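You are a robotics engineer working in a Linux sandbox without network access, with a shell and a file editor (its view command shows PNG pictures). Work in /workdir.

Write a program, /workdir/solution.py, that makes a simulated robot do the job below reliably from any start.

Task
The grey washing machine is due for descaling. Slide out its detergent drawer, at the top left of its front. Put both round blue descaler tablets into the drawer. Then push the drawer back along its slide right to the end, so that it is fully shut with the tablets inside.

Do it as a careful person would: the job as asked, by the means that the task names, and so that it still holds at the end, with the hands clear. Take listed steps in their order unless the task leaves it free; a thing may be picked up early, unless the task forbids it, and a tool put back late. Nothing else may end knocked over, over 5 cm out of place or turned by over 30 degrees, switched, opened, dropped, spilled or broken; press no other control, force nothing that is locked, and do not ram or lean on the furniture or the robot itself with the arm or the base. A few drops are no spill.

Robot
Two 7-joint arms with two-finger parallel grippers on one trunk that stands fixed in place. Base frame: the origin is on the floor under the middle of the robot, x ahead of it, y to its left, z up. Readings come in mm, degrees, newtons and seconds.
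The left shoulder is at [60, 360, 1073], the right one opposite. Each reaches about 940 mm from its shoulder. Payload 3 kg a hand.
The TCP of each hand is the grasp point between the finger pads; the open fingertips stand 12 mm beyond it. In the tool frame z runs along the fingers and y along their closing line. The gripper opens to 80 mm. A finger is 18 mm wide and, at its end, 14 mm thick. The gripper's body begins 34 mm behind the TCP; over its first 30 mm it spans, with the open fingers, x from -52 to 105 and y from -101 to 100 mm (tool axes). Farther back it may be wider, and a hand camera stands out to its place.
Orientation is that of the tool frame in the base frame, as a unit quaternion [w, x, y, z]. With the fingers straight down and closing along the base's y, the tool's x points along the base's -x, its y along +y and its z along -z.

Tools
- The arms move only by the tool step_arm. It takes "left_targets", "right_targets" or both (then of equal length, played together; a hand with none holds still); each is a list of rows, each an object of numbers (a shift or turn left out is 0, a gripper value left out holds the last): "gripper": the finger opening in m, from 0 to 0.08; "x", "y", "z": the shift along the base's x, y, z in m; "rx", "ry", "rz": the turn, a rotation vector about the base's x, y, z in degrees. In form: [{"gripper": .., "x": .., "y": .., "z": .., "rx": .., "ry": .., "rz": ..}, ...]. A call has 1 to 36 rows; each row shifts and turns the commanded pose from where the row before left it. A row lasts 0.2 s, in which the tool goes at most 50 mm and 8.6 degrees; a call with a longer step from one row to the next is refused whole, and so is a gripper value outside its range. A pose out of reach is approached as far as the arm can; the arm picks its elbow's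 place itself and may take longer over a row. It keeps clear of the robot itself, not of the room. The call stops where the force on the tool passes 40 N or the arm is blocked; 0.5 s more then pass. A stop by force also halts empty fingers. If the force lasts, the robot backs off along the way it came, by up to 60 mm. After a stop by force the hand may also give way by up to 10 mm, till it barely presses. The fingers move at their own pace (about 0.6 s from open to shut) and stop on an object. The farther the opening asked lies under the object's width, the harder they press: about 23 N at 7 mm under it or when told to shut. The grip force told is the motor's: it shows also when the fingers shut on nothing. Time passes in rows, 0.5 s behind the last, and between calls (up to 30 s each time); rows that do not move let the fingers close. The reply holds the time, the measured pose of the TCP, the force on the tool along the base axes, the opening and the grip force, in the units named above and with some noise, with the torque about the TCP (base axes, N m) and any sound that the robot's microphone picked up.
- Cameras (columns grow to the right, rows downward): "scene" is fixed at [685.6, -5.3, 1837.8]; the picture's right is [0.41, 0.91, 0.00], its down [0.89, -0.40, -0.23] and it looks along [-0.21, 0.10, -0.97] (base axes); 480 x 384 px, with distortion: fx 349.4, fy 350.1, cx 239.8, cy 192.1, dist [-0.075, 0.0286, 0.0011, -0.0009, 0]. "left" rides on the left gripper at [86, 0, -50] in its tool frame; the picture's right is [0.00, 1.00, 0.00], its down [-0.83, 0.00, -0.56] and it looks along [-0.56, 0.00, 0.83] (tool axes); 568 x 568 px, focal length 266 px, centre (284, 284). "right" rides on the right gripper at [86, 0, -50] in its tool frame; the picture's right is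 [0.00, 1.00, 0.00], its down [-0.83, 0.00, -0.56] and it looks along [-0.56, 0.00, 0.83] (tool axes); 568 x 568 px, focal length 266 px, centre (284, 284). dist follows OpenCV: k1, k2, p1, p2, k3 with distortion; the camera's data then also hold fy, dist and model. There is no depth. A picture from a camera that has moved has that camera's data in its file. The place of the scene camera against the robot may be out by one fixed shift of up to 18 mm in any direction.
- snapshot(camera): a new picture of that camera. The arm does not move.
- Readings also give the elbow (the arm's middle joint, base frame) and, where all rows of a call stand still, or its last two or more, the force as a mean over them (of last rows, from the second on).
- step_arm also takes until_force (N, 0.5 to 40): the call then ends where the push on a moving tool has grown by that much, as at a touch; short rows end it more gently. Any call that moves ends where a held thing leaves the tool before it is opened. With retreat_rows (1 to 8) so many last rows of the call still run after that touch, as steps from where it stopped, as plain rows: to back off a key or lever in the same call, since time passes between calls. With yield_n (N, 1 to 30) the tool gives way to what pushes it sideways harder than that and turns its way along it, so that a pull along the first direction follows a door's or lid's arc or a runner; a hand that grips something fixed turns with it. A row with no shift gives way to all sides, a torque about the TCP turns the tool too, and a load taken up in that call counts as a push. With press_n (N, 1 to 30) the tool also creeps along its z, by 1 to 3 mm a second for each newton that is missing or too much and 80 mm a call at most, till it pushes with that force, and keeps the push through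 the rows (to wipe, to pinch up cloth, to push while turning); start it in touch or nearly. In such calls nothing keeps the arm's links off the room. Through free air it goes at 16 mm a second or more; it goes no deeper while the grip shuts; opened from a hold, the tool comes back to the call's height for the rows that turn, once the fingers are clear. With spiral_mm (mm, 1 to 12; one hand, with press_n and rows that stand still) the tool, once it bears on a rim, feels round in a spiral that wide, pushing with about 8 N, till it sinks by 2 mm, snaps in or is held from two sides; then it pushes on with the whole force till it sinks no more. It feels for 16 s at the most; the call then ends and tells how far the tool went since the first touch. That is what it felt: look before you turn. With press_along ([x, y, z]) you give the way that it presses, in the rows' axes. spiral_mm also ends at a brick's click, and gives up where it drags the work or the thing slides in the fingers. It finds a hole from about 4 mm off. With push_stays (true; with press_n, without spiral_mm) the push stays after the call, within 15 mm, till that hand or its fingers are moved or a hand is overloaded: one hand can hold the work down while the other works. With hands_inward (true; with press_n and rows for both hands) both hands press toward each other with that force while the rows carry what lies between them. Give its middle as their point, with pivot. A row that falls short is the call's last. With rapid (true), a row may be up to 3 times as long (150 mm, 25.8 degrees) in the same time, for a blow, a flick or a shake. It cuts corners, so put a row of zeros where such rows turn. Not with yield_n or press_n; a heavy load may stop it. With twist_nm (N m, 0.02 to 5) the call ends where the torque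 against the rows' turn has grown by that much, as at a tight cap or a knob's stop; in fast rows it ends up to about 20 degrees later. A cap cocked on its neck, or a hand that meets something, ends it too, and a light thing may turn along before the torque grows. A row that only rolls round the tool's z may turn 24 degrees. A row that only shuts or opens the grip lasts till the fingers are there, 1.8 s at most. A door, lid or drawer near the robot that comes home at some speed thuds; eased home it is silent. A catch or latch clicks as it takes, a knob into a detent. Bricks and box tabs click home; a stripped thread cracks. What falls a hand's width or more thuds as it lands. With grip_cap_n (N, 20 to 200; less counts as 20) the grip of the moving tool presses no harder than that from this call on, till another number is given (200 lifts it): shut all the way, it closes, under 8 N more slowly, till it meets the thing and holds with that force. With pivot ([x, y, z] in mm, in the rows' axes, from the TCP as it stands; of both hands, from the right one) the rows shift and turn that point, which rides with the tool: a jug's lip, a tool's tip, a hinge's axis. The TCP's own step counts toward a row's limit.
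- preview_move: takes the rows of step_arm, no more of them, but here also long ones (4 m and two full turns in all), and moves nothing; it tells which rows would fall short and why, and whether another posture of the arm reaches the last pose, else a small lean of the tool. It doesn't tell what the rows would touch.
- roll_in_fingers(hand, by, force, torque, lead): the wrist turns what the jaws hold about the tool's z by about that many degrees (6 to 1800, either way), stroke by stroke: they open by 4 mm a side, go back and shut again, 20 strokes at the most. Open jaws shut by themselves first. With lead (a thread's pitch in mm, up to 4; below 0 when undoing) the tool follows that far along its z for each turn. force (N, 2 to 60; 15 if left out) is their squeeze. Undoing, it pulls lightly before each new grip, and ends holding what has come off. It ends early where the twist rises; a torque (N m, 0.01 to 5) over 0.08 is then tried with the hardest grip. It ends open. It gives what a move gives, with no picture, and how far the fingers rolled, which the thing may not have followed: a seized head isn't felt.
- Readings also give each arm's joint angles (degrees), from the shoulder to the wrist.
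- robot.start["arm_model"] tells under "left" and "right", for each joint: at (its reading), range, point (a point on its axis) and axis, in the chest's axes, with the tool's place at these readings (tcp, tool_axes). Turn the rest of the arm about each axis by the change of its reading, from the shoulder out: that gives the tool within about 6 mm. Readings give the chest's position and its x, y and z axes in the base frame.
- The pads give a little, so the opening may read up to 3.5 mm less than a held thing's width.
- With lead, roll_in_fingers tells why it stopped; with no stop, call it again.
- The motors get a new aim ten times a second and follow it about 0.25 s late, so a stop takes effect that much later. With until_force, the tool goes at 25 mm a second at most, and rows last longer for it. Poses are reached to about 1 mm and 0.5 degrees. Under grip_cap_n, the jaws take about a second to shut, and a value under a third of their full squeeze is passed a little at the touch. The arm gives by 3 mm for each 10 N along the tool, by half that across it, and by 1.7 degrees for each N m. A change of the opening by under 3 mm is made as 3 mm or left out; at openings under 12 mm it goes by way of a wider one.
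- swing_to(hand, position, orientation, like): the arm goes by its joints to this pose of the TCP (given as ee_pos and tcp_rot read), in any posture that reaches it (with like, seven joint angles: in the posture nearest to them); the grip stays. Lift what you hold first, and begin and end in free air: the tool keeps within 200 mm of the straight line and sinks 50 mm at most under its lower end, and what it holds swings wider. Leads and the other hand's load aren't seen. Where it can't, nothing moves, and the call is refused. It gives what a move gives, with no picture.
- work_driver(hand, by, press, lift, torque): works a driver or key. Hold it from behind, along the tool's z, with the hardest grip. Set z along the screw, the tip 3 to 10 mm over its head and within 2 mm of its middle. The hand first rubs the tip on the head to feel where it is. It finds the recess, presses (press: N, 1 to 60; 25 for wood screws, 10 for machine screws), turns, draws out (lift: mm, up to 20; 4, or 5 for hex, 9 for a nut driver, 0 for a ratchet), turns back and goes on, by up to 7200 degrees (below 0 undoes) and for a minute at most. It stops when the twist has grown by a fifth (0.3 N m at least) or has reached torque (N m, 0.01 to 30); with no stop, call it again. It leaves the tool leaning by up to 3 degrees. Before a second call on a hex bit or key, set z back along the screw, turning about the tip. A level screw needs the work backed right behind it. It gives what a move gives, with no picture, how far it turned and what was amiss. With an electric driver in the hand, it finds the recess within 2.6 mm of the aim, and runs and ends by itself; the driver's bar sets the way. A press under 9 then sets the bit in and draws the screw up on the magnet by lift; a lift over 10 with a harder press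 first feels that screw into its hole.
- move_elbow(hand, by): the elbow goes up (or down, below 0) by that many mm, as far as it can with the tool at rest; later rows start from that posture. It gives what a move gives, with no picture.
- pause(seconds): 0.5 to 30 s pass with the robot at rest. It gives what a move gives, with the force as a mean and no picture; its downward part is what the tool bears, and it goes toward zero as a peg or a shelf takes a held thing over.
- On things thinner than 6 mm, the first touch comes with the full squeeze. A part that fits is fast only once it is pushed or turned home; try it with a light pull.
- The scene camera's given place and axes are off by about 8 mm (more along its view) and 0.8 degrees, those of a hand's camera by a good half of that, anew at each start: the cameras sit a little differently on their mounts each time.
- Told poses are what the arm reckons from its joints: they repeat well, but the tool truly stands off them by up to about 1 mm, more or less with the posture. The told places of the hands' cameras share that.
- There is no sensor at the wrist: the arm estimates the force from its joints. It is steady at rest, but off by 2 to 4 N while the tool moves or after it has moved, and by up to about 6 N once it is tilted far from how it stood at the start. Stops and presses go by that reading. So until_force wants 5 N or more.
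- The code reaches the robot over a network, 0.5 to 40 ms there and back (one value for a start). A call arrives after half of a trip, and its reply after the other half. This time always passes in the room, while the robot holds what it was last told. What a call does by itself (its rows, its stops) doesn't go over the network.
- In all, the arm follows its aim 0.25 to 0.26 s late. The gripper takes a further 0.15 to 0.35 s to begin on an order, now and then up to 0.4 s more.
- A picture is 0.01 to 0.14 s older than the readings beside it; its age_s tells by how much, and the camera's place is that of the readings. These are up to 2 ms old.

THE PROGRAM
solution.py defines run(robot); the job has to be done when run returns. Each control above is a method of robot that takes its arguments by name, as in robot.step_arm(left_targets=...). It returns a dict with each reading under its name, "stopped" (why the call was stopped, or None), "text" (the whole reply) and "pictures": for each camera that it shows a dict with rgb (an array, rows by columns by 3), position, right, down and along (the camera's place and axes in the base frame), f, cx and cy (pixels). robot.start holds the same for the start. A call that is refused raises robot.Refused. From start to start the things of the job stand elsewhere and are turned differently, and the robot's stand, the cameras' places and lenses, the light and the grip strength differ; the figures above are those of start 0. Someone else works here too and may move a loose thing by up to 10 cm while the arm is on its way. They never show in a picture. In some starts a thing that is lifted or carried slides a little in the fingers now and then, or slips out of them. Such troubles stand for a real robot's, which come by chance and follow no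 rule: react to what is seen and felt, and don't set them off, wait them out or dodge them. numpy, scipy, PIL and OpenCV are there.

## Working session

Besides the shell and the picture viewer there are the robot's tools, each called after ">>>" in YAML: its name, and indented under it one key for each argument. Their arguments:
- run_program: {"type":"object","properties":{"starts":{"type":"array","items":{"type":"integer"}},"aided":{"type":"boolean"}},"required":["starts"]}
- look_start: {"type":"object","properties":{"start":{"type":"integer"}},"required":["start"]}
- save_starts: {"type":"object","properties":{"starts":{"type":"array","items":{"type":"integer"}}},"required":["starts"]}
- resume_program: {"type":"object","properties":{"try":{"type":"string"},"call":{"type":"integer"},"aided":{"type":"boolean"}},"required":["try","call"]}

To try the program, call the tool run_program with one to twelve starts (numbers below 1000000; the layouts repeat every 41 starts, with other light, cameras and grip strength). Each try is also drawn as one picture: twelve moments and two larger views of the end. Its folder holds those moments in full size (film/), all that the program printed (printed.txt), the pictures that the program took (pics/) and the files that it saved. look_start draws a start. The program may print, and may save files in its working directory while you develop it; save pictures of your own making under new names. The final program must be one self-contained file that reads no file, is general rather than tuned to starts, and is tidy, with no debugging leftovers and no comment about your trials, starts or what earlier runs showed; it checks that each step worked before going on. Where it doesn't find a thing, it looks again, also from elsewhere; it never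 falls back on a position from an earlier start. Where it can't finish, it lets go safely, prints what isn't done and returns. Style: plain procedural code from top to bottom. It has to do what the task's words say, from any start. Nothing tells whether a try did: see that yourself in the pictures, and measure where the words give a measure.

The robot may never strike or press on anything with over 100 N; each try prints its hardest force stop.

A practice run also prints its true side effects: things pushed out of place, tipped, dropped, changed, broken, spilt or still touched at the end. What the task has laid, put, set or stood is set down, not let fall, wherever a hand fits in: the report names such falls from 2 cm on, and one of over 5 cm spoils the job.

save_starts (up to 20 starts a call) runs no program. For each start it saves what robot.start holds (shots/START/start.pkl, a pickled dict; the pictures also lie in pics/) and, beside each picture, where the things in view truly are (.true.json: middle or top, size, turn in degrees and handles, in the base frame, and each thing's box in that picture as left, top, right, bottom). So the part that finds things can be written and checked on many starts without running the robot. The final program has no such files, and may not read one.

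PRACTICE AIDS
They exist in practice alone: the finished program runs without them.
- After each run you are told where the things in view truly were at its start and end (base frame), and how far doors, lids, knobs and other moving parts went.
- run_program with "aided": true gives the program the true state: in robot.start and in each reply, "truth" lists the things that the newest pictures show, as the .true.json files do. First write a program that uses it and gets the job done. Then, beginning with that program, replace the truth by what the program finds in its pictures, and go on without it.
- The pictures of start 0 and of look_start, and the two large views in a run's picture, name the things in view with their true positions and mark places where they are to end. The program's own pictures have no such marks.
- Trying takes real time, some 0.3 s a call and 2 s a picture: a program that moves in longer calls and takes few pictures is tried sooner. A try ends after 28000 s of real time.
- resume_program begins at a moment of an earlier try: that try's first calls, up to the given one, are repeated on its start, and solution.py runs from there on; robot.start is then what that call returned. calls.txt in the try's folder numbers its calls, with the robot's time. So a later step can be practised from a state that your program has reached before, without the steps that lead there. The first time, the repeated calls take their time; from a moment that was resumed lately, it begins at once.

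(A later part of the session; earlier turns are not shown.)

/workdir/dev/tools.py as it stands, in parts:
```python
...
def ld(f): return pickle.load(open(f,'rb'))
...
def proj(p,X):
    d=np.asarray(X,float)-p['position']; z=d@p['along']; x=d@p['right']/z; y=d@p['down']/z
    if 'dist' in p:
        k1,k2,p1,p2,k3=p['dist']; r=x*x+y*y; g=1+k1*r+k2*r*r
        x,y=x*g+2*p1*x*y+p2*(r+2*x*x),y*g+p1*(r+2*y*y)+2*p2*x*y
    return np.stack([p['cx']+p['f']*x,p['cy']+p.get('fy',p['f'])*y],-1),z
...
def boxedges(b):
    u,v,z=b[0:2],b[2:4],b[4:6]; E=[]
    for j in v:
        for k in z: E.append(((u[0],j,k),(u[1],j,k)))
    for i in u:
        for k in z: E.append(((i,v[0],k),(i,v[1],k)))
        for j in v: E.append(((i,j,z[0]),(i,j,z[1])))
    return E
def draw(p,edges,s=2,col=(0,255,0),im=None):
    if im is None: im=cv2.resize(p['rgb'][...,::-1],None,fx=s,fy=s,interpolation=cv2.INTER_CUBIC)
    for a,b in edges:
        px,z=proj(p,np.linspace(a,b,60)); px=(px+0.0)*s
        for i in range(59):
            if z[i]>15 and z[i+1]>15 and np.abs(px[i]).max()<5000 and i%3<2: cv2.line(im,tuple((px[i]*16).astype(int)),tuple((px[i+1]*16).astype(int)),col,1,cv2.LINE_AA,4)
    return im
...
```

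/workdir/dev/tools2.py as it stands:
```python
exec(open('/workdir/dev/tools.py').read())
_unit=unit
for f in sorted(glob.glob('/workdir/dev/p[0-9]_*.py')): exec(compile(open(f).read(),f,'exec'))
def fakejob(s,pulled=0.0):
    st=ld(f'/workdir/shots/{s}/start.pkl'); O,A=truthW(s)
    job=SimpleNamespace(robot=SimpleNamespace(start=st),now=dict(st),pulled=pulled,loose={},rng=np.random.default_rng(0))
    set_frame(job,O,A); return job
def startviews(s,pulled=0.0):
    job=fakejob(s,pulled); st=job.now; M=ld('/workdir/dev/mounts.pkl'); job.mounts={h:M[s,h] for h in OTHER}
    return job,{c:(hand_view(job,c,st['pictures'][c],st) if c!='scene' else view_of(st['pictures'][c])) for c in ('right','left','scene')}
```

View /workdir/v/a.png

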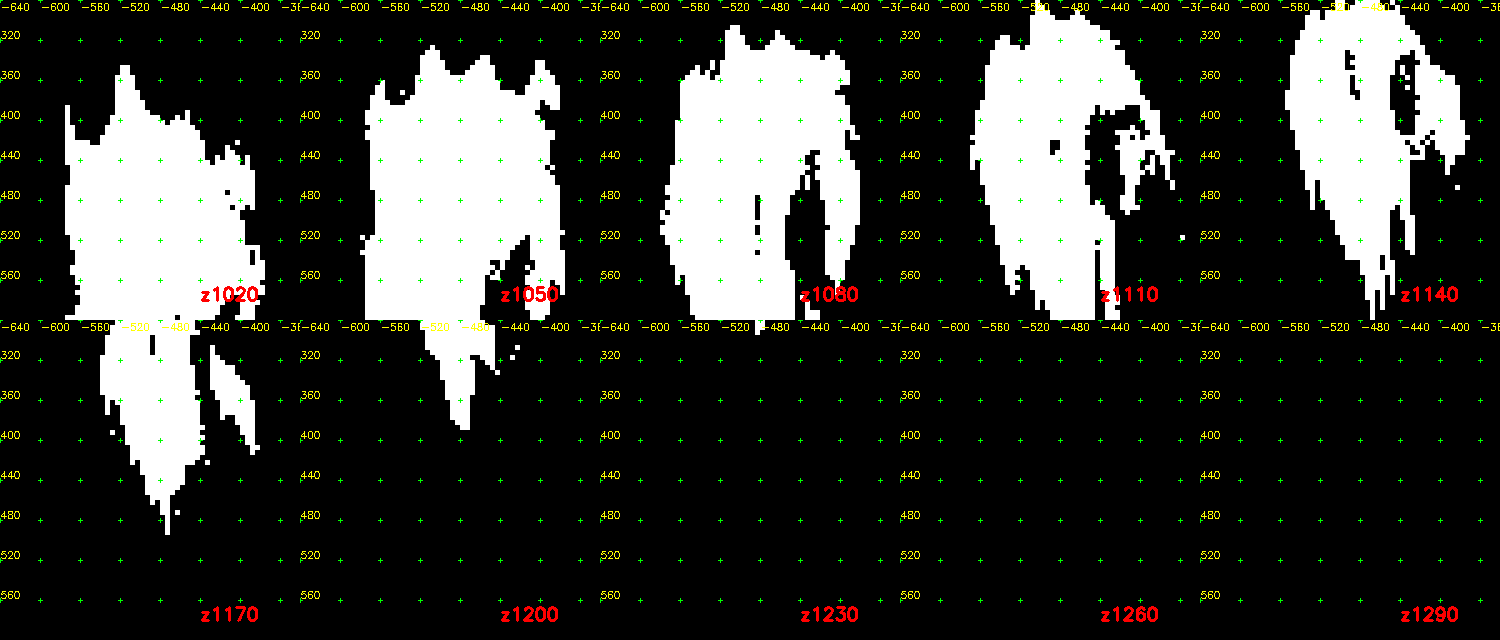

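View /workdir/v/b.png

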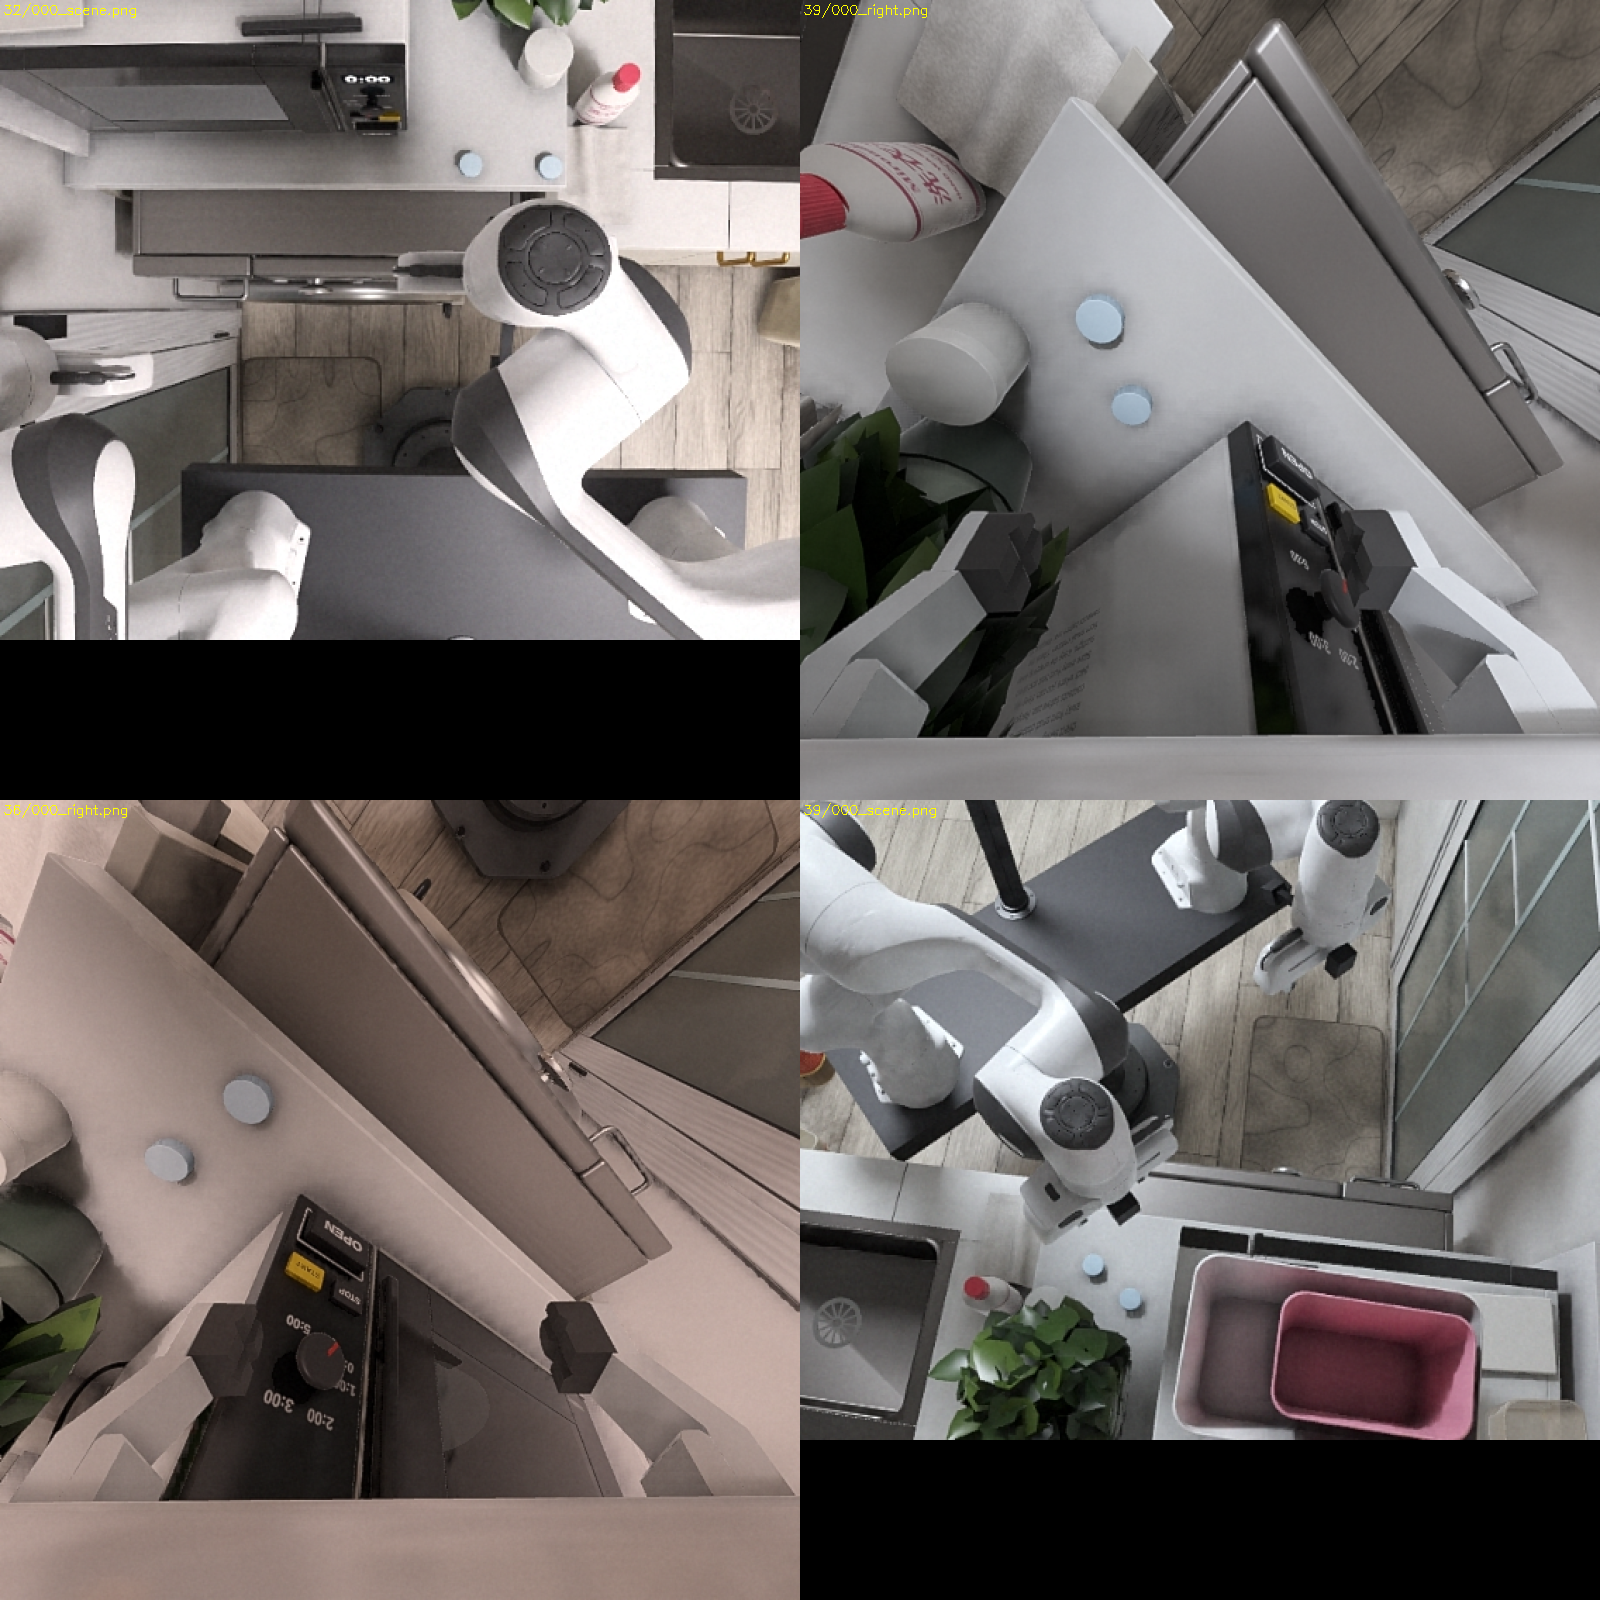

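```bash
cd /workdir; ls runs/008_start0 runs/008_start0/pics | head -40; cat > dev/t20.py <<'E'
exec(open('dev/tools2.py').read())
ims=[]
for i in range(5):
    p=ld(f'runs/008_start0/h{i}.pkl'); t,R=p['left_pose']
    E=[(t+R@np.array(a,float),t+R@np.array(b,float)) for bx in HAND for a,b in boxedges(bx)]
    c=proj(p,t+R@(0,0,-90))[0]*3
    for im in (draw(p,[],3),draw(p,E,3)):
        x,y=int(np.clip(c[0]-400,0,1704-800)),int(np.clip(c[1]-350,0,1704-700)); ims.append(cv2.resize(im[y:y+700,x:x+800],None,fx=.6,fy=.6,interpolation=cv2.INTER_AREA))
cv2.imwrite('v/a.png',np.vstack([np.hstack([ims[0],ims[4],ims[2],ims[6]]),np.hstack([ims[1],ims[5],ims[3],ims[7]])]))
E
python dev/t20.py
```

```text
runs/008_start0:
calls.txt
film
film.png
h0.pkl
h1.pkl
h2.pkl
h3.pkl
h4.pkl
pics
printed.txt
solution.py

runs/008_start0/pics:
000_left.json
000_left.png
000_right.json
000_right.png
000_scene.json
000_scene.png
007_right.json
007_right.png
009_right.json
009_right.png
012_right.json
012_right.png
016_right.json
016_right.png
018_right.json
018_right.png
```

View /workdir/v/a.png

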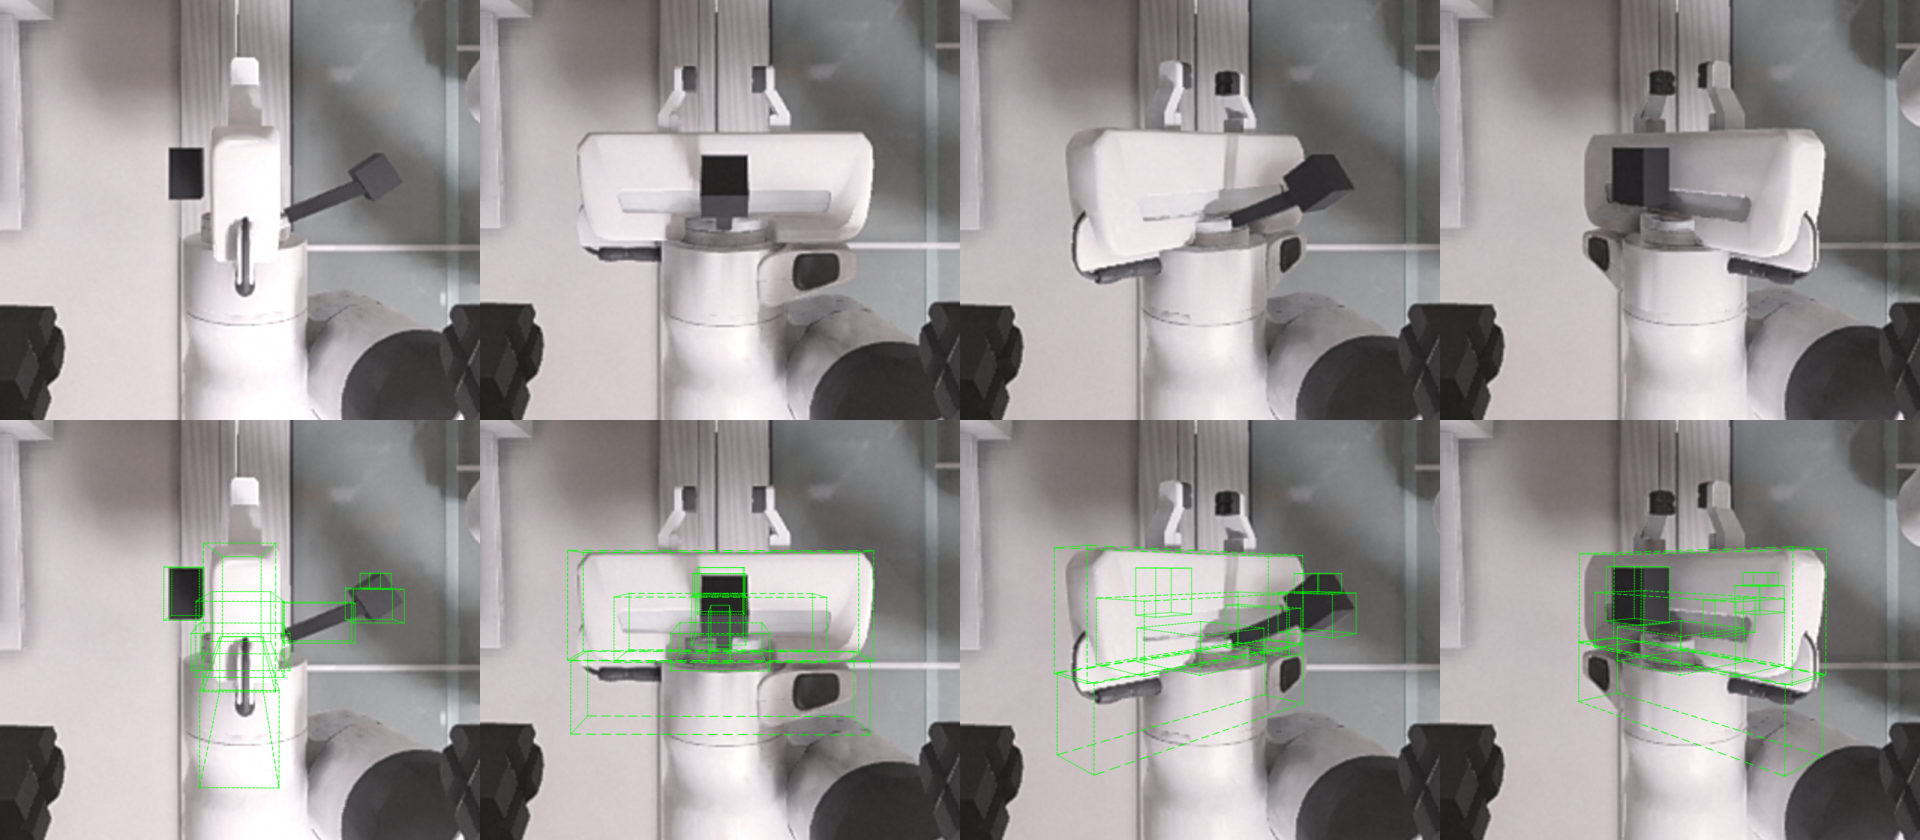

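```bash
cd /workdir && ls && ls dev && cat dev/p1_model.py
```

```text
dev
mont.py
pics
runs
shots
solution.py
start0
summ.py
summ2.py
v
base.py
e1.py
e2.py
e3.py
e4.py
kin.py
mkviews.py
mounts.pkl
p1_model.py
p2_vision.py
p3_machine.py
p4_plan.py
t1.py
t10.py
t11.py
t11b.py
t12.py
t13.py
t14.py
t15.py
t16.py
t17.py
t18.py
t19.py
t2.py
t20.py
t3.py
t4.py
t5.py
t6.py
t7.py
t8.py
t9.py
tools.py
tools2.py
"""Put two descaler tablets into the detergent drawer of the washing machine and shut it.

The work is planned in the machine's frame, which is found in the pictures of each run: its
origin is on the floor under the middle of the shut drawer's handle, u runs into the machine,
v to the left and z up. Lengths are in mm, angles in degrees, boxes (u0, u1, v0, v1, z0, z1).
"""
from types import SimpleNamespace

import cv2
import numpy as np
from scipy.ndimage import gaussian_filter1d
from scipy.optimize import minimize
from scipy.sparse.csgraph import dijkstra
from scipy.spatial.transform import Rotation

U, V, UP = np.eye(3)
OTHER = {"left": "right", "right": "left"}

HANDLE = np.array([0.0, 0.0, 778.0])
SLIDE = 164.0
TRAY_FLOOR = 731.0
TABLET_RADIUS, TABLET_HEIGHT = 16.0, 13.0

FURNITURE = {
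    "machine": (35, 640, -497, 97, 0, 862),
    "shelf": (158, 700, -547, 160, 920, 960),
    "counter": (85, 700, -2000, -540, 0, 838),
    "side panel": (90, 700, -540, -497, 0, 920),
    "dial": (2, 35, -210, -146, 760, 824),
    "buttons": (26, 35, -254, -96, 728, 756),
    "porthole": (-25, 35, -450, 50, 200, 718),
    "microwave": (226, 620, -328, 115, 960, 1232),
    "microwave controls": (212, 226, -318, -222, 985, 1200),
    "tubs": (280, 620, -310, 100, 1222, 1380),
    "board": (195, 470, 128, 160, 960, 1258),
    "pot": (291, 355, -542, -478, 960, 1020),
    "plant pot": (360, 496, -560, -423, 960, 1100),
    "leaves across": (350, 506, -601, -381, 1070, 1271),
    "leaves along": (318, 538, -569, -413, 1070, 1271),
    "bottle": (265, 342, -654, -592, 838, 1000),
    "sink wall": (420, 700, -2000, -600, 838, 2500),
    "wall": (-2000, 700, 156, 400, 0, 2500),
    "door frame": (-110, 0, 148, 160, 0, 2500),
    "door handle": (-900, -730, 100, 160, 1020, 1090),
    "overhead": (-2000, 700, -2000, 400, 1720, 2500),
}
DRAWER = {
    "drawer front": (35, 49, -84, 84, 722, 836),
    "tray front": (49, 57, -70, 70, 725, 791),
    "tray right": (49, 245, -70, -67, 725, 791),
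    "tray left": (49, 245, 67, 70, 725, 791),
    "tray": (57, 245, -67, 67, 725, TRAY_FLOOR),
    "handle": (-6, 35, -70, 70, 772, 784),
}
ELBOW_STRAIGHT = 30.0
ROBOT_PLATE = (-185, 185, -490, 490, 690, 742)
ROBOT_MAST = (-170, -90, -40, 40, 742, 2000)
HAND = [
    (-18, 18, -103, 103, -108, -34),
    (-25, 25, -70, 70, -108, -65),
    (-32, 32, -32, 32, -112, -88),
    (-20, 20, -100, 100, -157, -108),
    (-52, -28, -18, 18, -81, -45),
    (88, 103, -13, 13, -60, -49),
    (77, 112, -13, 13, -83, -60),
    (30, 80, -6, 6, -98, -70),
]


class Unfinished(Exception):
    """The job cannot be carried on."""


# ---------------------------------------------------------------- geometry

def unit(vector):
    return np.asarray(vector, float) / np.linalg.norm(vector, axis=-1, keepdims=True)


def turn(axis, degrees):
    return Rotation.from_rotvec(np.multiply.outer(np.radians(degrees), axis)).as_matrix()


def downward(yaw, tilt):
    """Tool axes, fingers down, camera toward -u turned by yaw, camera side raised by tilt."""
    return turn(UP, yaw) @ np.diag([-1.0, 1.0, -1.0]) @ turn(V, tilt)


def turn_between(first, last):
    """The rotation vector, in radians, that takes axes to others."""
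    return Rotation.from_matrix(last @ np.swapaxes(first, -1, -2)).as_rotvec()


def grid(*ranges):
    return np.stack(np.meshgrid(*ranges, indexing="ij"), -1).reshape(-1, len(ranges))


def middles_and_halves(boxes):
    corners = np.array(list(boxes), float).reshape(-1, 3, 2)
    return corners.mean(2), (corners[..., 1] - corners[..., 0]) / 2


def obstacles(job):
    """The named boxes of the room, with the drawer as it now stands."""
    drawer = {name: (box[0] - job.pulled, box[1] - job.pulled, *box[2:])
              for name, box in DRAWER.items()}
    return {**FURNITURE, **drawer, **job.loose}


# ---------------------------------------------------------------- the arms' model

def arm_model(job, hand):
    """Joint axes and tool of an arm at its first readings, in the machine's frame."""
    start = job.robot.start
    model = start["arm_model"][hand]
    axes = job.axes.T @ np.array(start["chest axes"]).T
    chest = job.axes.T @ (np.array(start["chest position"]) - job.origin)
    limits = np.array(model["range"]).T
    limits[0, 3] = ELBOW_STRAIGHT
    return SimpleNamespace(
        at=np.array(model["at"]), limits=limits,
        points=np.array(model["point"]) @ axes.T + chest, lines=unit(model["axis"]) @ axes.T,
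        tcp=axes @ model["tcp"] + chest, tool=axes @ np.array(model["tool_axes"]).T,
        inward=1 if hand == "right" else -1)


def set_frame(job, origin, axes):
    job.origin, job.axes = origin, axes
    job.arms = {hand: arm_model(job, hand) for hand in OTHER}


def forward(arm, postures):
    """TCPs, tool axes, joint points and joint axes for rows of joint angles."""
    angles = np.radians(np.atleast_2d(postures) - arm.at)[:, :, None, None]
    rotation = np.tile(np.eye(3), (len(angles), 1, 1))
    shift = np.zeros((len(angles), 3))
    points, lines = np.zeros((2, len(angles), 7, 3))
    for i in range(7):
        points[:, i] = rotation @ arm.points[i] + shift
        lines[:, i] = rotation @ arm.lines[i]
        skew = np.cross(np.eye(3), arm.lines[i])
        rotation = rotation @ (np.eye(3) + np.sin(angles[:, i]) * skew
                               + (1 - np.cos(angles[:, i])) * (skew @ skew))
        shift = points[:, i] - rotation @ arm.points[i]
    return rotation @ arm.tcp + shift, rotation @ arm.tool, points, lines


def inverse(arm, place, axes, postures, steps):
    """Bring postures to tool poses by least joint motion; also tell which of them got there."""
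    postures = np.array(np.atleast_2d(postures), float)
    for _ in range(steps):
        tcp, tool, points, lines = forward(arm, postures)
        error = np.hstack([(place - tcp) / 200, turn_between(tool, axes)])
        jacobian = np.concatenate([np.cross(lines, tcp[:, None] - points) / 200, lines], 2)
        square = jacobian.transpose(0, 2, 1) @ jacobian + 2e-3 * np.eye(6)
        change = np.degrees(jacobian @ np.linalg.solve(square, error[..., None]))[..., 0]
        change /= np.maximum(1, np.abs(change).max(1, keepdims=True) / 25)
        postures = np.clip(postures + change, arm.limits[0] + 3, arm.limits[1] - 3)
    return postures, np.abs(error).max(1) < 4e-3


def arm_balls(arm, postures):
    """Balls that cover an arm: middles and radii. The last four stand for the gripper."""
    tcp, tool, points, lines = forward(arm, postures)
    shoulder, upper, elbow, wrist = (points[:, i] for i in (1, 2, 3, 4))
    forearm = lines[:, 4] * ((wrist - elbow) * lines[:, 4]).sum(1, keepdims=True)
    bow = arm.inward * lines[:, 5]
    balls = [(shoulder + side * 55 * lines[:, 1], 75) for side in (-1, 1)]
    balls += [(shoulder - drop * UP, 80) for drop in (130, 260)]
    balls += [(shoulder + part * (upper - shoulder), 68) for part in (0.35, 0.6, 0.8)]
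    balls += [(elbow + side * 50 * lines[:, 3], 66) for side in (-1, 1)]
    balls += [(wrist - part * forearm, 64) for part in (0.85, 0.7, 0.55)]
    balls += [(wrist - part * forearm + out * bow, 52)
              for part, out in ((0.4, 55), (0.25, 70), (0.12, 75))]
    balls += [(wrist + out * bow, 56) for out in (0, 40, 78)]
    balls += [(tcp - back * tool[:, :, 2], 49) for back in (135, 175, 215, 258)]
    balls += [(tcp + tool @ np.array(at, float), radius) for at, radius in (
        ((0, -62, -80), 62), ((0, 62, -80), 62), ((85, 0, -65), 30), ((0, 0, -35), 55))]
    return np.stack([ball[0] for ball in balls], 1), np.array([ball[1] for ball in balls], float)


def ball_gaps(middles, radii, boxes):
    centres, halves = middles_and_halves(boxes)
    outside = np.abs(middles[:, :, None] - centres) - halves
    distance = np.linalg.norm(np.maximum(outside, 0), axis=3) + np.minimum(outside.max(3), 0)
    return (distance - radii[:, None]).min((1, 2))


def hand_gaps(job, places, axes, opening, spared=()):
    """Least distance between the gripper and the room, by separating axes.

    The fingers may come near the boxes that are named in spared.
    """
    inner = opening / 2
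    fingers = [(-9.5, 9.5, *sorted((side * inner, side * (inner + thick))), *reach)
               for side in (-1, 1)
               for thick, reach in ((14, (-6, 12)), (20, (-15, -6)), (26, (-34, -15)))]
    room = {name: box for name, box in obstacles(job).items()
            if name == "machine" or ball_gaps(places[None], np.full(len(places), 230), [box]) < 0}
    part_middles, part_halves = middles_and_halves(fingers + HAND)
    centres, halves = middles_and_halves(room.values())
    grace = np.zeros((len(part_middles), len(room)))
    grace[:len(fingers), [name in spared for name in room]] = 100
    gaps = []
    for first in range(0, len(places), 200):
        place, tool = places[first:first + 200], axes[first:first + 200]
        own = tool.transpose(0, 2, 1)
        crossed = np.cross(np.eye(3)[None, :, None], own[:, None]).reshape(-1, 9, 3)
        ways = np.concatenate([np.broadcast_to(np.eye(3), own.shape), own, unit(crossed + 1e-6)], 1)
        part_at = ways @ (place[:, :, None] + tool @ part_middles.T)
        apart = (np.abs(part_at[..., None] - (ways @ centres.T)[:, :, None])
                 - (np.abs(ways @ tool) @ part_halves.T)[..., None]
                 - (np.abs(ways) @ halves.T)[:, :, None])
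        gaps.append((apart.max(1) + grace).min((1, 2)))
    return np.concatenate(gaps)


def arm_gaps(job, hand, postures, beside):
    """Least distance of an arm's links from the room, and of arm and gripper from the robot.

    The other arm is taken to stand in the posture beside.
    """
    middles, radii = arm_balls(job.arms[hand], postures)
    theirs, their_radii = arm_balls(job.arms[OTHER[hand]], beside)

    def between(a, a_radii, b, b_radii):
        distance = np.linalg.norm(a[:, :, None] - b[:, None], axis=3)
        return (distance - a_radii[:, None] - b_radii).min((1, 2))

    return np.min([
        ball_gaps(middles[:, 4:-4], radii[4:-4], obstacles(job).values()),
        ball_gaps(middles[:, 4:] @ job.axes.T + job.origin, radii[4:], [ROBOT_PLATE, ROBOT_MAST]),
        between(middles[:, 4:], radii[4:], theirs, their_radii),
        between(middles[:, -11:], radii[-11:], middles[:, :6], radii[:6])], axis=0)


def joint_room(arm, postures):
    return np.minimum(postures - arm.limits[0], arm.limits[1] - postures).min(-1)
```

```bash
cd /workdir/dev && cat p2_vision.py && cat p3_machine.py
```

```text
# ---------------------------------------------------------------- seeing

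PAD_CORNER = np.array([9.0, 9.5, -4.0])
SUPPORTS = ("shelf", "machine", "counter", "tray")
SOLID = ("machine", "shelf", "counter", "microwave", "wall", "drawer front")


def tool_pose(readings, hand):
    """TCP and tool axes in the base frame."""
    w, x, y, z = readings[f"{hand}_tcp_rot"]
    return np.array(readings[f"{hand}_ee_pos"], float), Rotation.from_quat([x, y, z, w]).as_matrix()


def view_of(picture):
    """A picture with its camera in the base frame, freed of distortion."""
    lens = np.array([[picture["f"], 0, picture["cx"] - 0.5],
                     [0, picture.get("fy", picture["f"]), picture["cy"] - 0.5], [0, 0, 1]])
    rgb = np.ascontiguousarray(picture["rgb"], np.uint8)
    if "dist" in picture:
        rgb = cv2.undistort(rgb, lens, np.array(picture["dist"], float))
    axes = np.column_stack([picture[name] for name in ("right", "down", "along")])
    return SimpleNamespace(rgb=rgb, lens=lens, place=np.array(picture["position"], float),
                           axes=Rotation.from_matrix(axes).as_matrix(),
                           free=np.ones(rgb.shape[:2], np.uint8))


def brightness(view, blur):
    return cv2.GaussianBlur(np.log(view.rgb.astype(np.float32).mean(2) + 25), (0, 0), blur)


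def project(view, points):
    """Pixels of points in the base frame; those behind the camera land far outside."""
    local = (points - view.place) @ view.axes
    pixels = (local / np.maximum(local[..., 2:], 1e-3)) @ view.lens.T
    return np.where(local[..., 2:] > 10, np.clip(pixels[..., :2], -3000, 3000), -3000)


def sample(image, pixels):
    """The image's values at pixels, NaN outside it."""
    flat = pixels.reshape(-1, 2).astype(np.float32)
    rows = np.pad(flat, ((0, -len(flat) % 1024), (0, 0))).reshape(-1, 1024, 2)
    values = cv2.remap(image, rows, None, cv2.INTER_LINEAR, borderValue=np.nan)
    return values.ravel()[:len(flat)].reshape(pixels.shape[:-1])


def polish(score, start, step):
    """The nearest maximum of score."""
    simplex = np.vstack([start, start + np.diag(step)])
    return minimize(lambda x: -score(x), start, method="Nelder-Mead",
                    options={"initial_simplex": simplex, "xatol": 0.02, "fatol": 1e-4}).x


def mount_error(picture, readings, hand):
    """How a hand's camera sits off its given place, from the pads' borders on the fingers.

    Returns its shift in its own axes, its roll, and the contrast found at these borders.
    """
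    view = view_of(picture)
    tcp, tool = tool_pose(readings, hand)
    x, y, z = PAD_CORNER + V * readings[f"{hand}_finger_gap"] / 2
    pairs = [((x, y + 0.8, z + s), (x, y - 0.8, z + s)) for s in np.linspace(2, 14, 8)]
    pairs += [((x - s, y + 0.4, z - 0.8), (x - s, y - 0.4, z + 0.8)) for s in np.linspace(2, 15, 8)]
    pairs = np.concatenate([pairs, np.array(pairs) * [1, -1, 1]])
    local = (pairs @ tool.T + tcp - view.place) @ view.axes

    def contrast(image, shifts, roll):
        points = (local - np.reshape(shifts, (-1, 1, 1, 3))) @ turn(UP, roll)
        values = sample(image, ((points / points[..., 2:]) @ view.lens.T)[..., :2])
        return np.tanh(np.nan_to_num(values[..., 0] - values[..., 1]) * 2).mean(1)

    shifts = grid(np.arange(-15.0, 16), np.arange(-15.0, 16), np.arange(-26.0, 27, 1.5))
    best = shifts[contrast(brightness(view, 1.5), shifts, 0).argmax()]
    image = brightness(view, 2.0)
    best = polish(lambda e: contrast(image, e[:3], e[3])[0], np.append(best, 0), [0.5] * 3 + [0.2])
    return best[:3], best[3], contrast(image, best[:3], best[3])[0]


def hand_view(job, hand, picture, readings):
    """A hand camera's picture with the mount's error taken out and the gripper masked."""
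    view = view_of(picture)
    shift, roll = job.mounts[hand]
    view.place = view.place + view.axes @ shift
    view.axes = view.axes @ turn(UP, roll)
    tcp, tool = tool_pose(readings, hand)
    inner = readings[f"{hand}_finger_gap"] / 2
    for side in (-1, 1):
        for thick, reach in ((16, (-6, 13)), (28, (-36, -6))):
            corners = grid((-11, 11), side * (inner + np.array([-1, thick])), reach)
            outline = cv2.convexHull(project(view, corners @ tool.T + tcp).astype(np.int32))
            cv2.fillConvexPoly(view.free, outline, 0)
    view.free[int(project(view, tcp + tool @ (21, 0, -32))[1]):] = 0
    return view


def hidden(job, eyes, points):
    """Which points lie behind or in something solid, this taken 3 mm smaller all round."""
    centres, halves = middles_and_halves(obstacles(job)[name] for name in SOLID)
    eyes, ways = eyes[..., None, :], (points - eyes)[..., None, :] + 1e-9
    ends = np.array([(centres + side * (halves - 3) - eyes) / ways for side in (-1, 1)])
    near, far = ends.min(0).max(-1), ends.max(0).min(-1)
    return ((near <= far) & (near > 0) & (near < 1)).any(-1)


def blue_spots(view):
    """Patches that are bluer than what lies around them, cut out at many levels."""
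    rgb = cv2.GaussianBlur(view.rgb.astype(np.float32), (0, 0), 1) + 20
    blue = np.log(rgb[..., 2] / rgb[..., 0])
    usable = (view.free > 0) & (rgb.mean(2) > 60)
    for level in np.median(blue[usable]) + np.arange(-0.06, 0.36, 0.02):
        above = ((blue > level) & usable).astype(np.uint8)
        above = cv2.morphologyEx(above, cv2.MORPH_OPEN, np.ones((3, 3), np.uint8))
        _, labels, stats, _ = cv2.connectedComponentsWithStats(above)
        for label in np.flatnonzero((stats[:, 4] > 30) & (stats[:, 4] < 12000)):
            left, top, width, height, _ = stats[label]
            window = np.s_[max(top - 8, 0):top + height + 8, max(left - 8, 0):left + width + 8]
            core = (labels[window] == label).astype(np.uint8)
            rings = [cv2.dilate(core, np.ones((size, size), np.uint8)) for size in (5, 13)]
            inside = np.median(blue[window][core > 0])
            outside = np.median(blue[window][rings[1] > rings[0]])
            if inside - outside > 0.05 and level > outside + 0.25 * (inside - outside):
                yield labels == label


def tablets_in(job, view):
    """The tablets that a picture shows lying on something, the best seen first.

    Each has its middle, the name of its support, and fit: the share of overlap between
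    the blue patch and the outline of a tablet that lies flat there.
    """
    room = obstacles(job)
    eye = job.axes.T @ (view.place - job.origin)
    angles = np.linspace(0, 2 * np.pi, 24, endpoint=False)
    rim = np.array([(TABLET_RADIUS * np.cos(a), TABLET_RADIUS * np.sin(a), side * TABLET_HEIGHT / 2)
                    for a in angles for side in (-1, 1)])
    found = []
    for spot in blue_spots(view):
        rows, columns = np.nonzero(spot)
        way = job.axes.T @ view.axes @ np.linalg.solve(view.lens, [columns.mean(), rows.mean(), 1])
        for name in SUPPORTS:
            u0, u1, v0, v1, _, top = room[name]
            reach = (top + TABLET_HEIGHT / 2 - eye[2]) / min(way[2], -1e-6)
            middle = eye + reach * way
            over = reach > 0 and u0 - 8 < middle[0] < u1 and v0 - 8 < middle[1] < v1 + 8
            if over and not hidden(job, eye, middle):
                outline = project(view, (middle + rim) @ job.axes.T + job.origin)
                shape = cv2.fillConvexPoly(np.zeros(spot.shape, np.uint8), cv2.convexHull(
                    (outline * 16).astype(np.int32)), 1, shift=4) > 0
                fit = (shape & spot).sum() / (shape | spot).sum()
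                found.append(SimpleNamespace(middle=middle, support=name, fit=fit))
                break
    tablets = []
    for tablet in sorted(found, key=lambda tablet: -tablet.fit):
        if all(np.linalg.norm(tablet.middle - kept.middle) > 24 for kept in tablets):
            tablets.append(tablet)
    return tablets


# Borders between dark and bright: where they run, and the way to their brighter side.
BORDERS = [
    ((156, 156, -540, -200, 957, 957), U), ((156, 156, -200, 140, 957, 957), U),
    ((158, 158, -490, -200, 918, 918), U), ((158, 158, -200, 90, 918, 918), U),
    ((165, 290, -549, -549, 956, 956), V),
    ((226, 226, -320, 110, 978, 978), -U), ((227, 227, 119, 119, 985, 1220), V),
    ((251, 251, -328, -328, 985, 1100), U), ((251, 251, -328, -328, 1100, 1220), U),
    ((228, 250, -328, -328, 974, 974), -V),
    ((193, 193, -1100, -720, 838, 838), -U), ((195, 380, -712, -712, 838, 838), V),
    ((70, 150, -499, -499, 859, 859), V), ((40, 100, 94, 94, 861, 861), V),
    ((35, 35, -490, 90, 855, 855), UP),
    ((69, 69, -490, -200, 860, 860), U), ((61, 61, -490, -200, 860, 860), -U),
    ((69, 69, -200, 80, 860, 860), U), ((61, 61, -200, 80, 860, 860), -U),
    ((70, 150, -483, -483, 860, 860), V), ((70, 150, -489, -489, 860, 860), -V),
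    ((35, 35, -84, -84, 735, 850), V), ((35, 35, -94, -94, 735, 850), -V),
    ((35, 35, -435, -280, 832, 832), UP), ((35, 35, -440, -440, 765, 828), -V),
    ((35, 35, -275, -275, 790, 828), V),
    ((36, 36, -478, -478, 636, 682), V), ((36, 36, -436, -436, 636, 682), -V),
]
DRAWER_BORDERS = [
    ((35, 35, -65, 65, 785, 785), UP), ((35, 35, -60, 60, 761, 761), -UP),
    ((35, 35, -70, -70, 763, 782), -V), ((35, 35, 70, 70, 763, 782), V),
]


def room_angle(views):
    """The angle, up to quarter turns, along which most level edges in the pictures run."""
    votes = np.zeros(180)
    for view in views:
        image = brightness(view, 1.5)
        across, down = cv2.Sobel(image, -1, 1, 0), cv2.Sobel(image, -1, 0, 1)
        rows, columns = np.nonzero((np.hypot(across, down) > 0.15) & (view.free > 0))
        a, b = across[rows, columns], down[rows, columns]
        normals = np.column_stack([a, b, -a * columns - b * rows]) @ view.lens @ view.axes.T
        angles = np.degrees(np.arctan2(normals[:, 1], normals[:, 0]))
        votes += np.bincount(np.round(2 * angles).astype(int) % 180, minlength=180)
    return gaussian_filter1d(votes, 2, mode="wrap").argmax() / 2


def border_match(job, views, width, count):
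    """A function that tells how well the borders fit, for rows of origins and one yaw."""
    pairs = np.array([(point + width * way, point - width * way)
                      for box, way in BORDERS + DRAWER_BORDERS * (job.pulled == 0)
                      for point in np.linspace(*np.reshape(box, (3, 2)).T, count)])
    images = [np.where(view.free > 0, brightness(view, 1.2), np.nan) for view in views]

    def match(origins, yaw):
        points = np.reshape(origins, (-1, 1, 1, 3)) + pairs @ turn(UP, yaw).T
        total = 0
        for view, image in zip(views, images):
            values = sample(image, project(view, points))
            total += np.nansum(np.tanh(4 * (values[..., 0] - values[..., 1])), 1)
        return total / len(pairs)

    return match


def best_origin(match, around, yaw, reach, step):
    """The best origin on a grid along the machine's axes, its score, and its lead over others."""
    shifts = grid(*(np.arange(-side, side + 1, step) for side in reach), [0.0])
    origins = around + shifts @ turn(UP, yaw).T
    scores = np.concatenate([match(origins[i:i + 500], yaw) for i in range(0, len(origins), 500)])
    best = scores.argmax()
    rivals = scores[np.linalg.norm(origins - origins[best], axis=1) > 25]
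    return origins[best], scores[best], scores[best] - rivals.max(initial=0)


def settle_frame(job, views, origin, yaw, reach):
    """Fit the machine's frame closely to hand cameras' pictures; tell how well and how clearly."""
    match = border_match(job, views, 2.5, 10)
    origin, score, lead = max((best_origin(match, origin, yaw, reach, 2.5)), key=None) if False else best_origin(match, origin, yaw, reach, 2.5)
    return origin, score, lead
```

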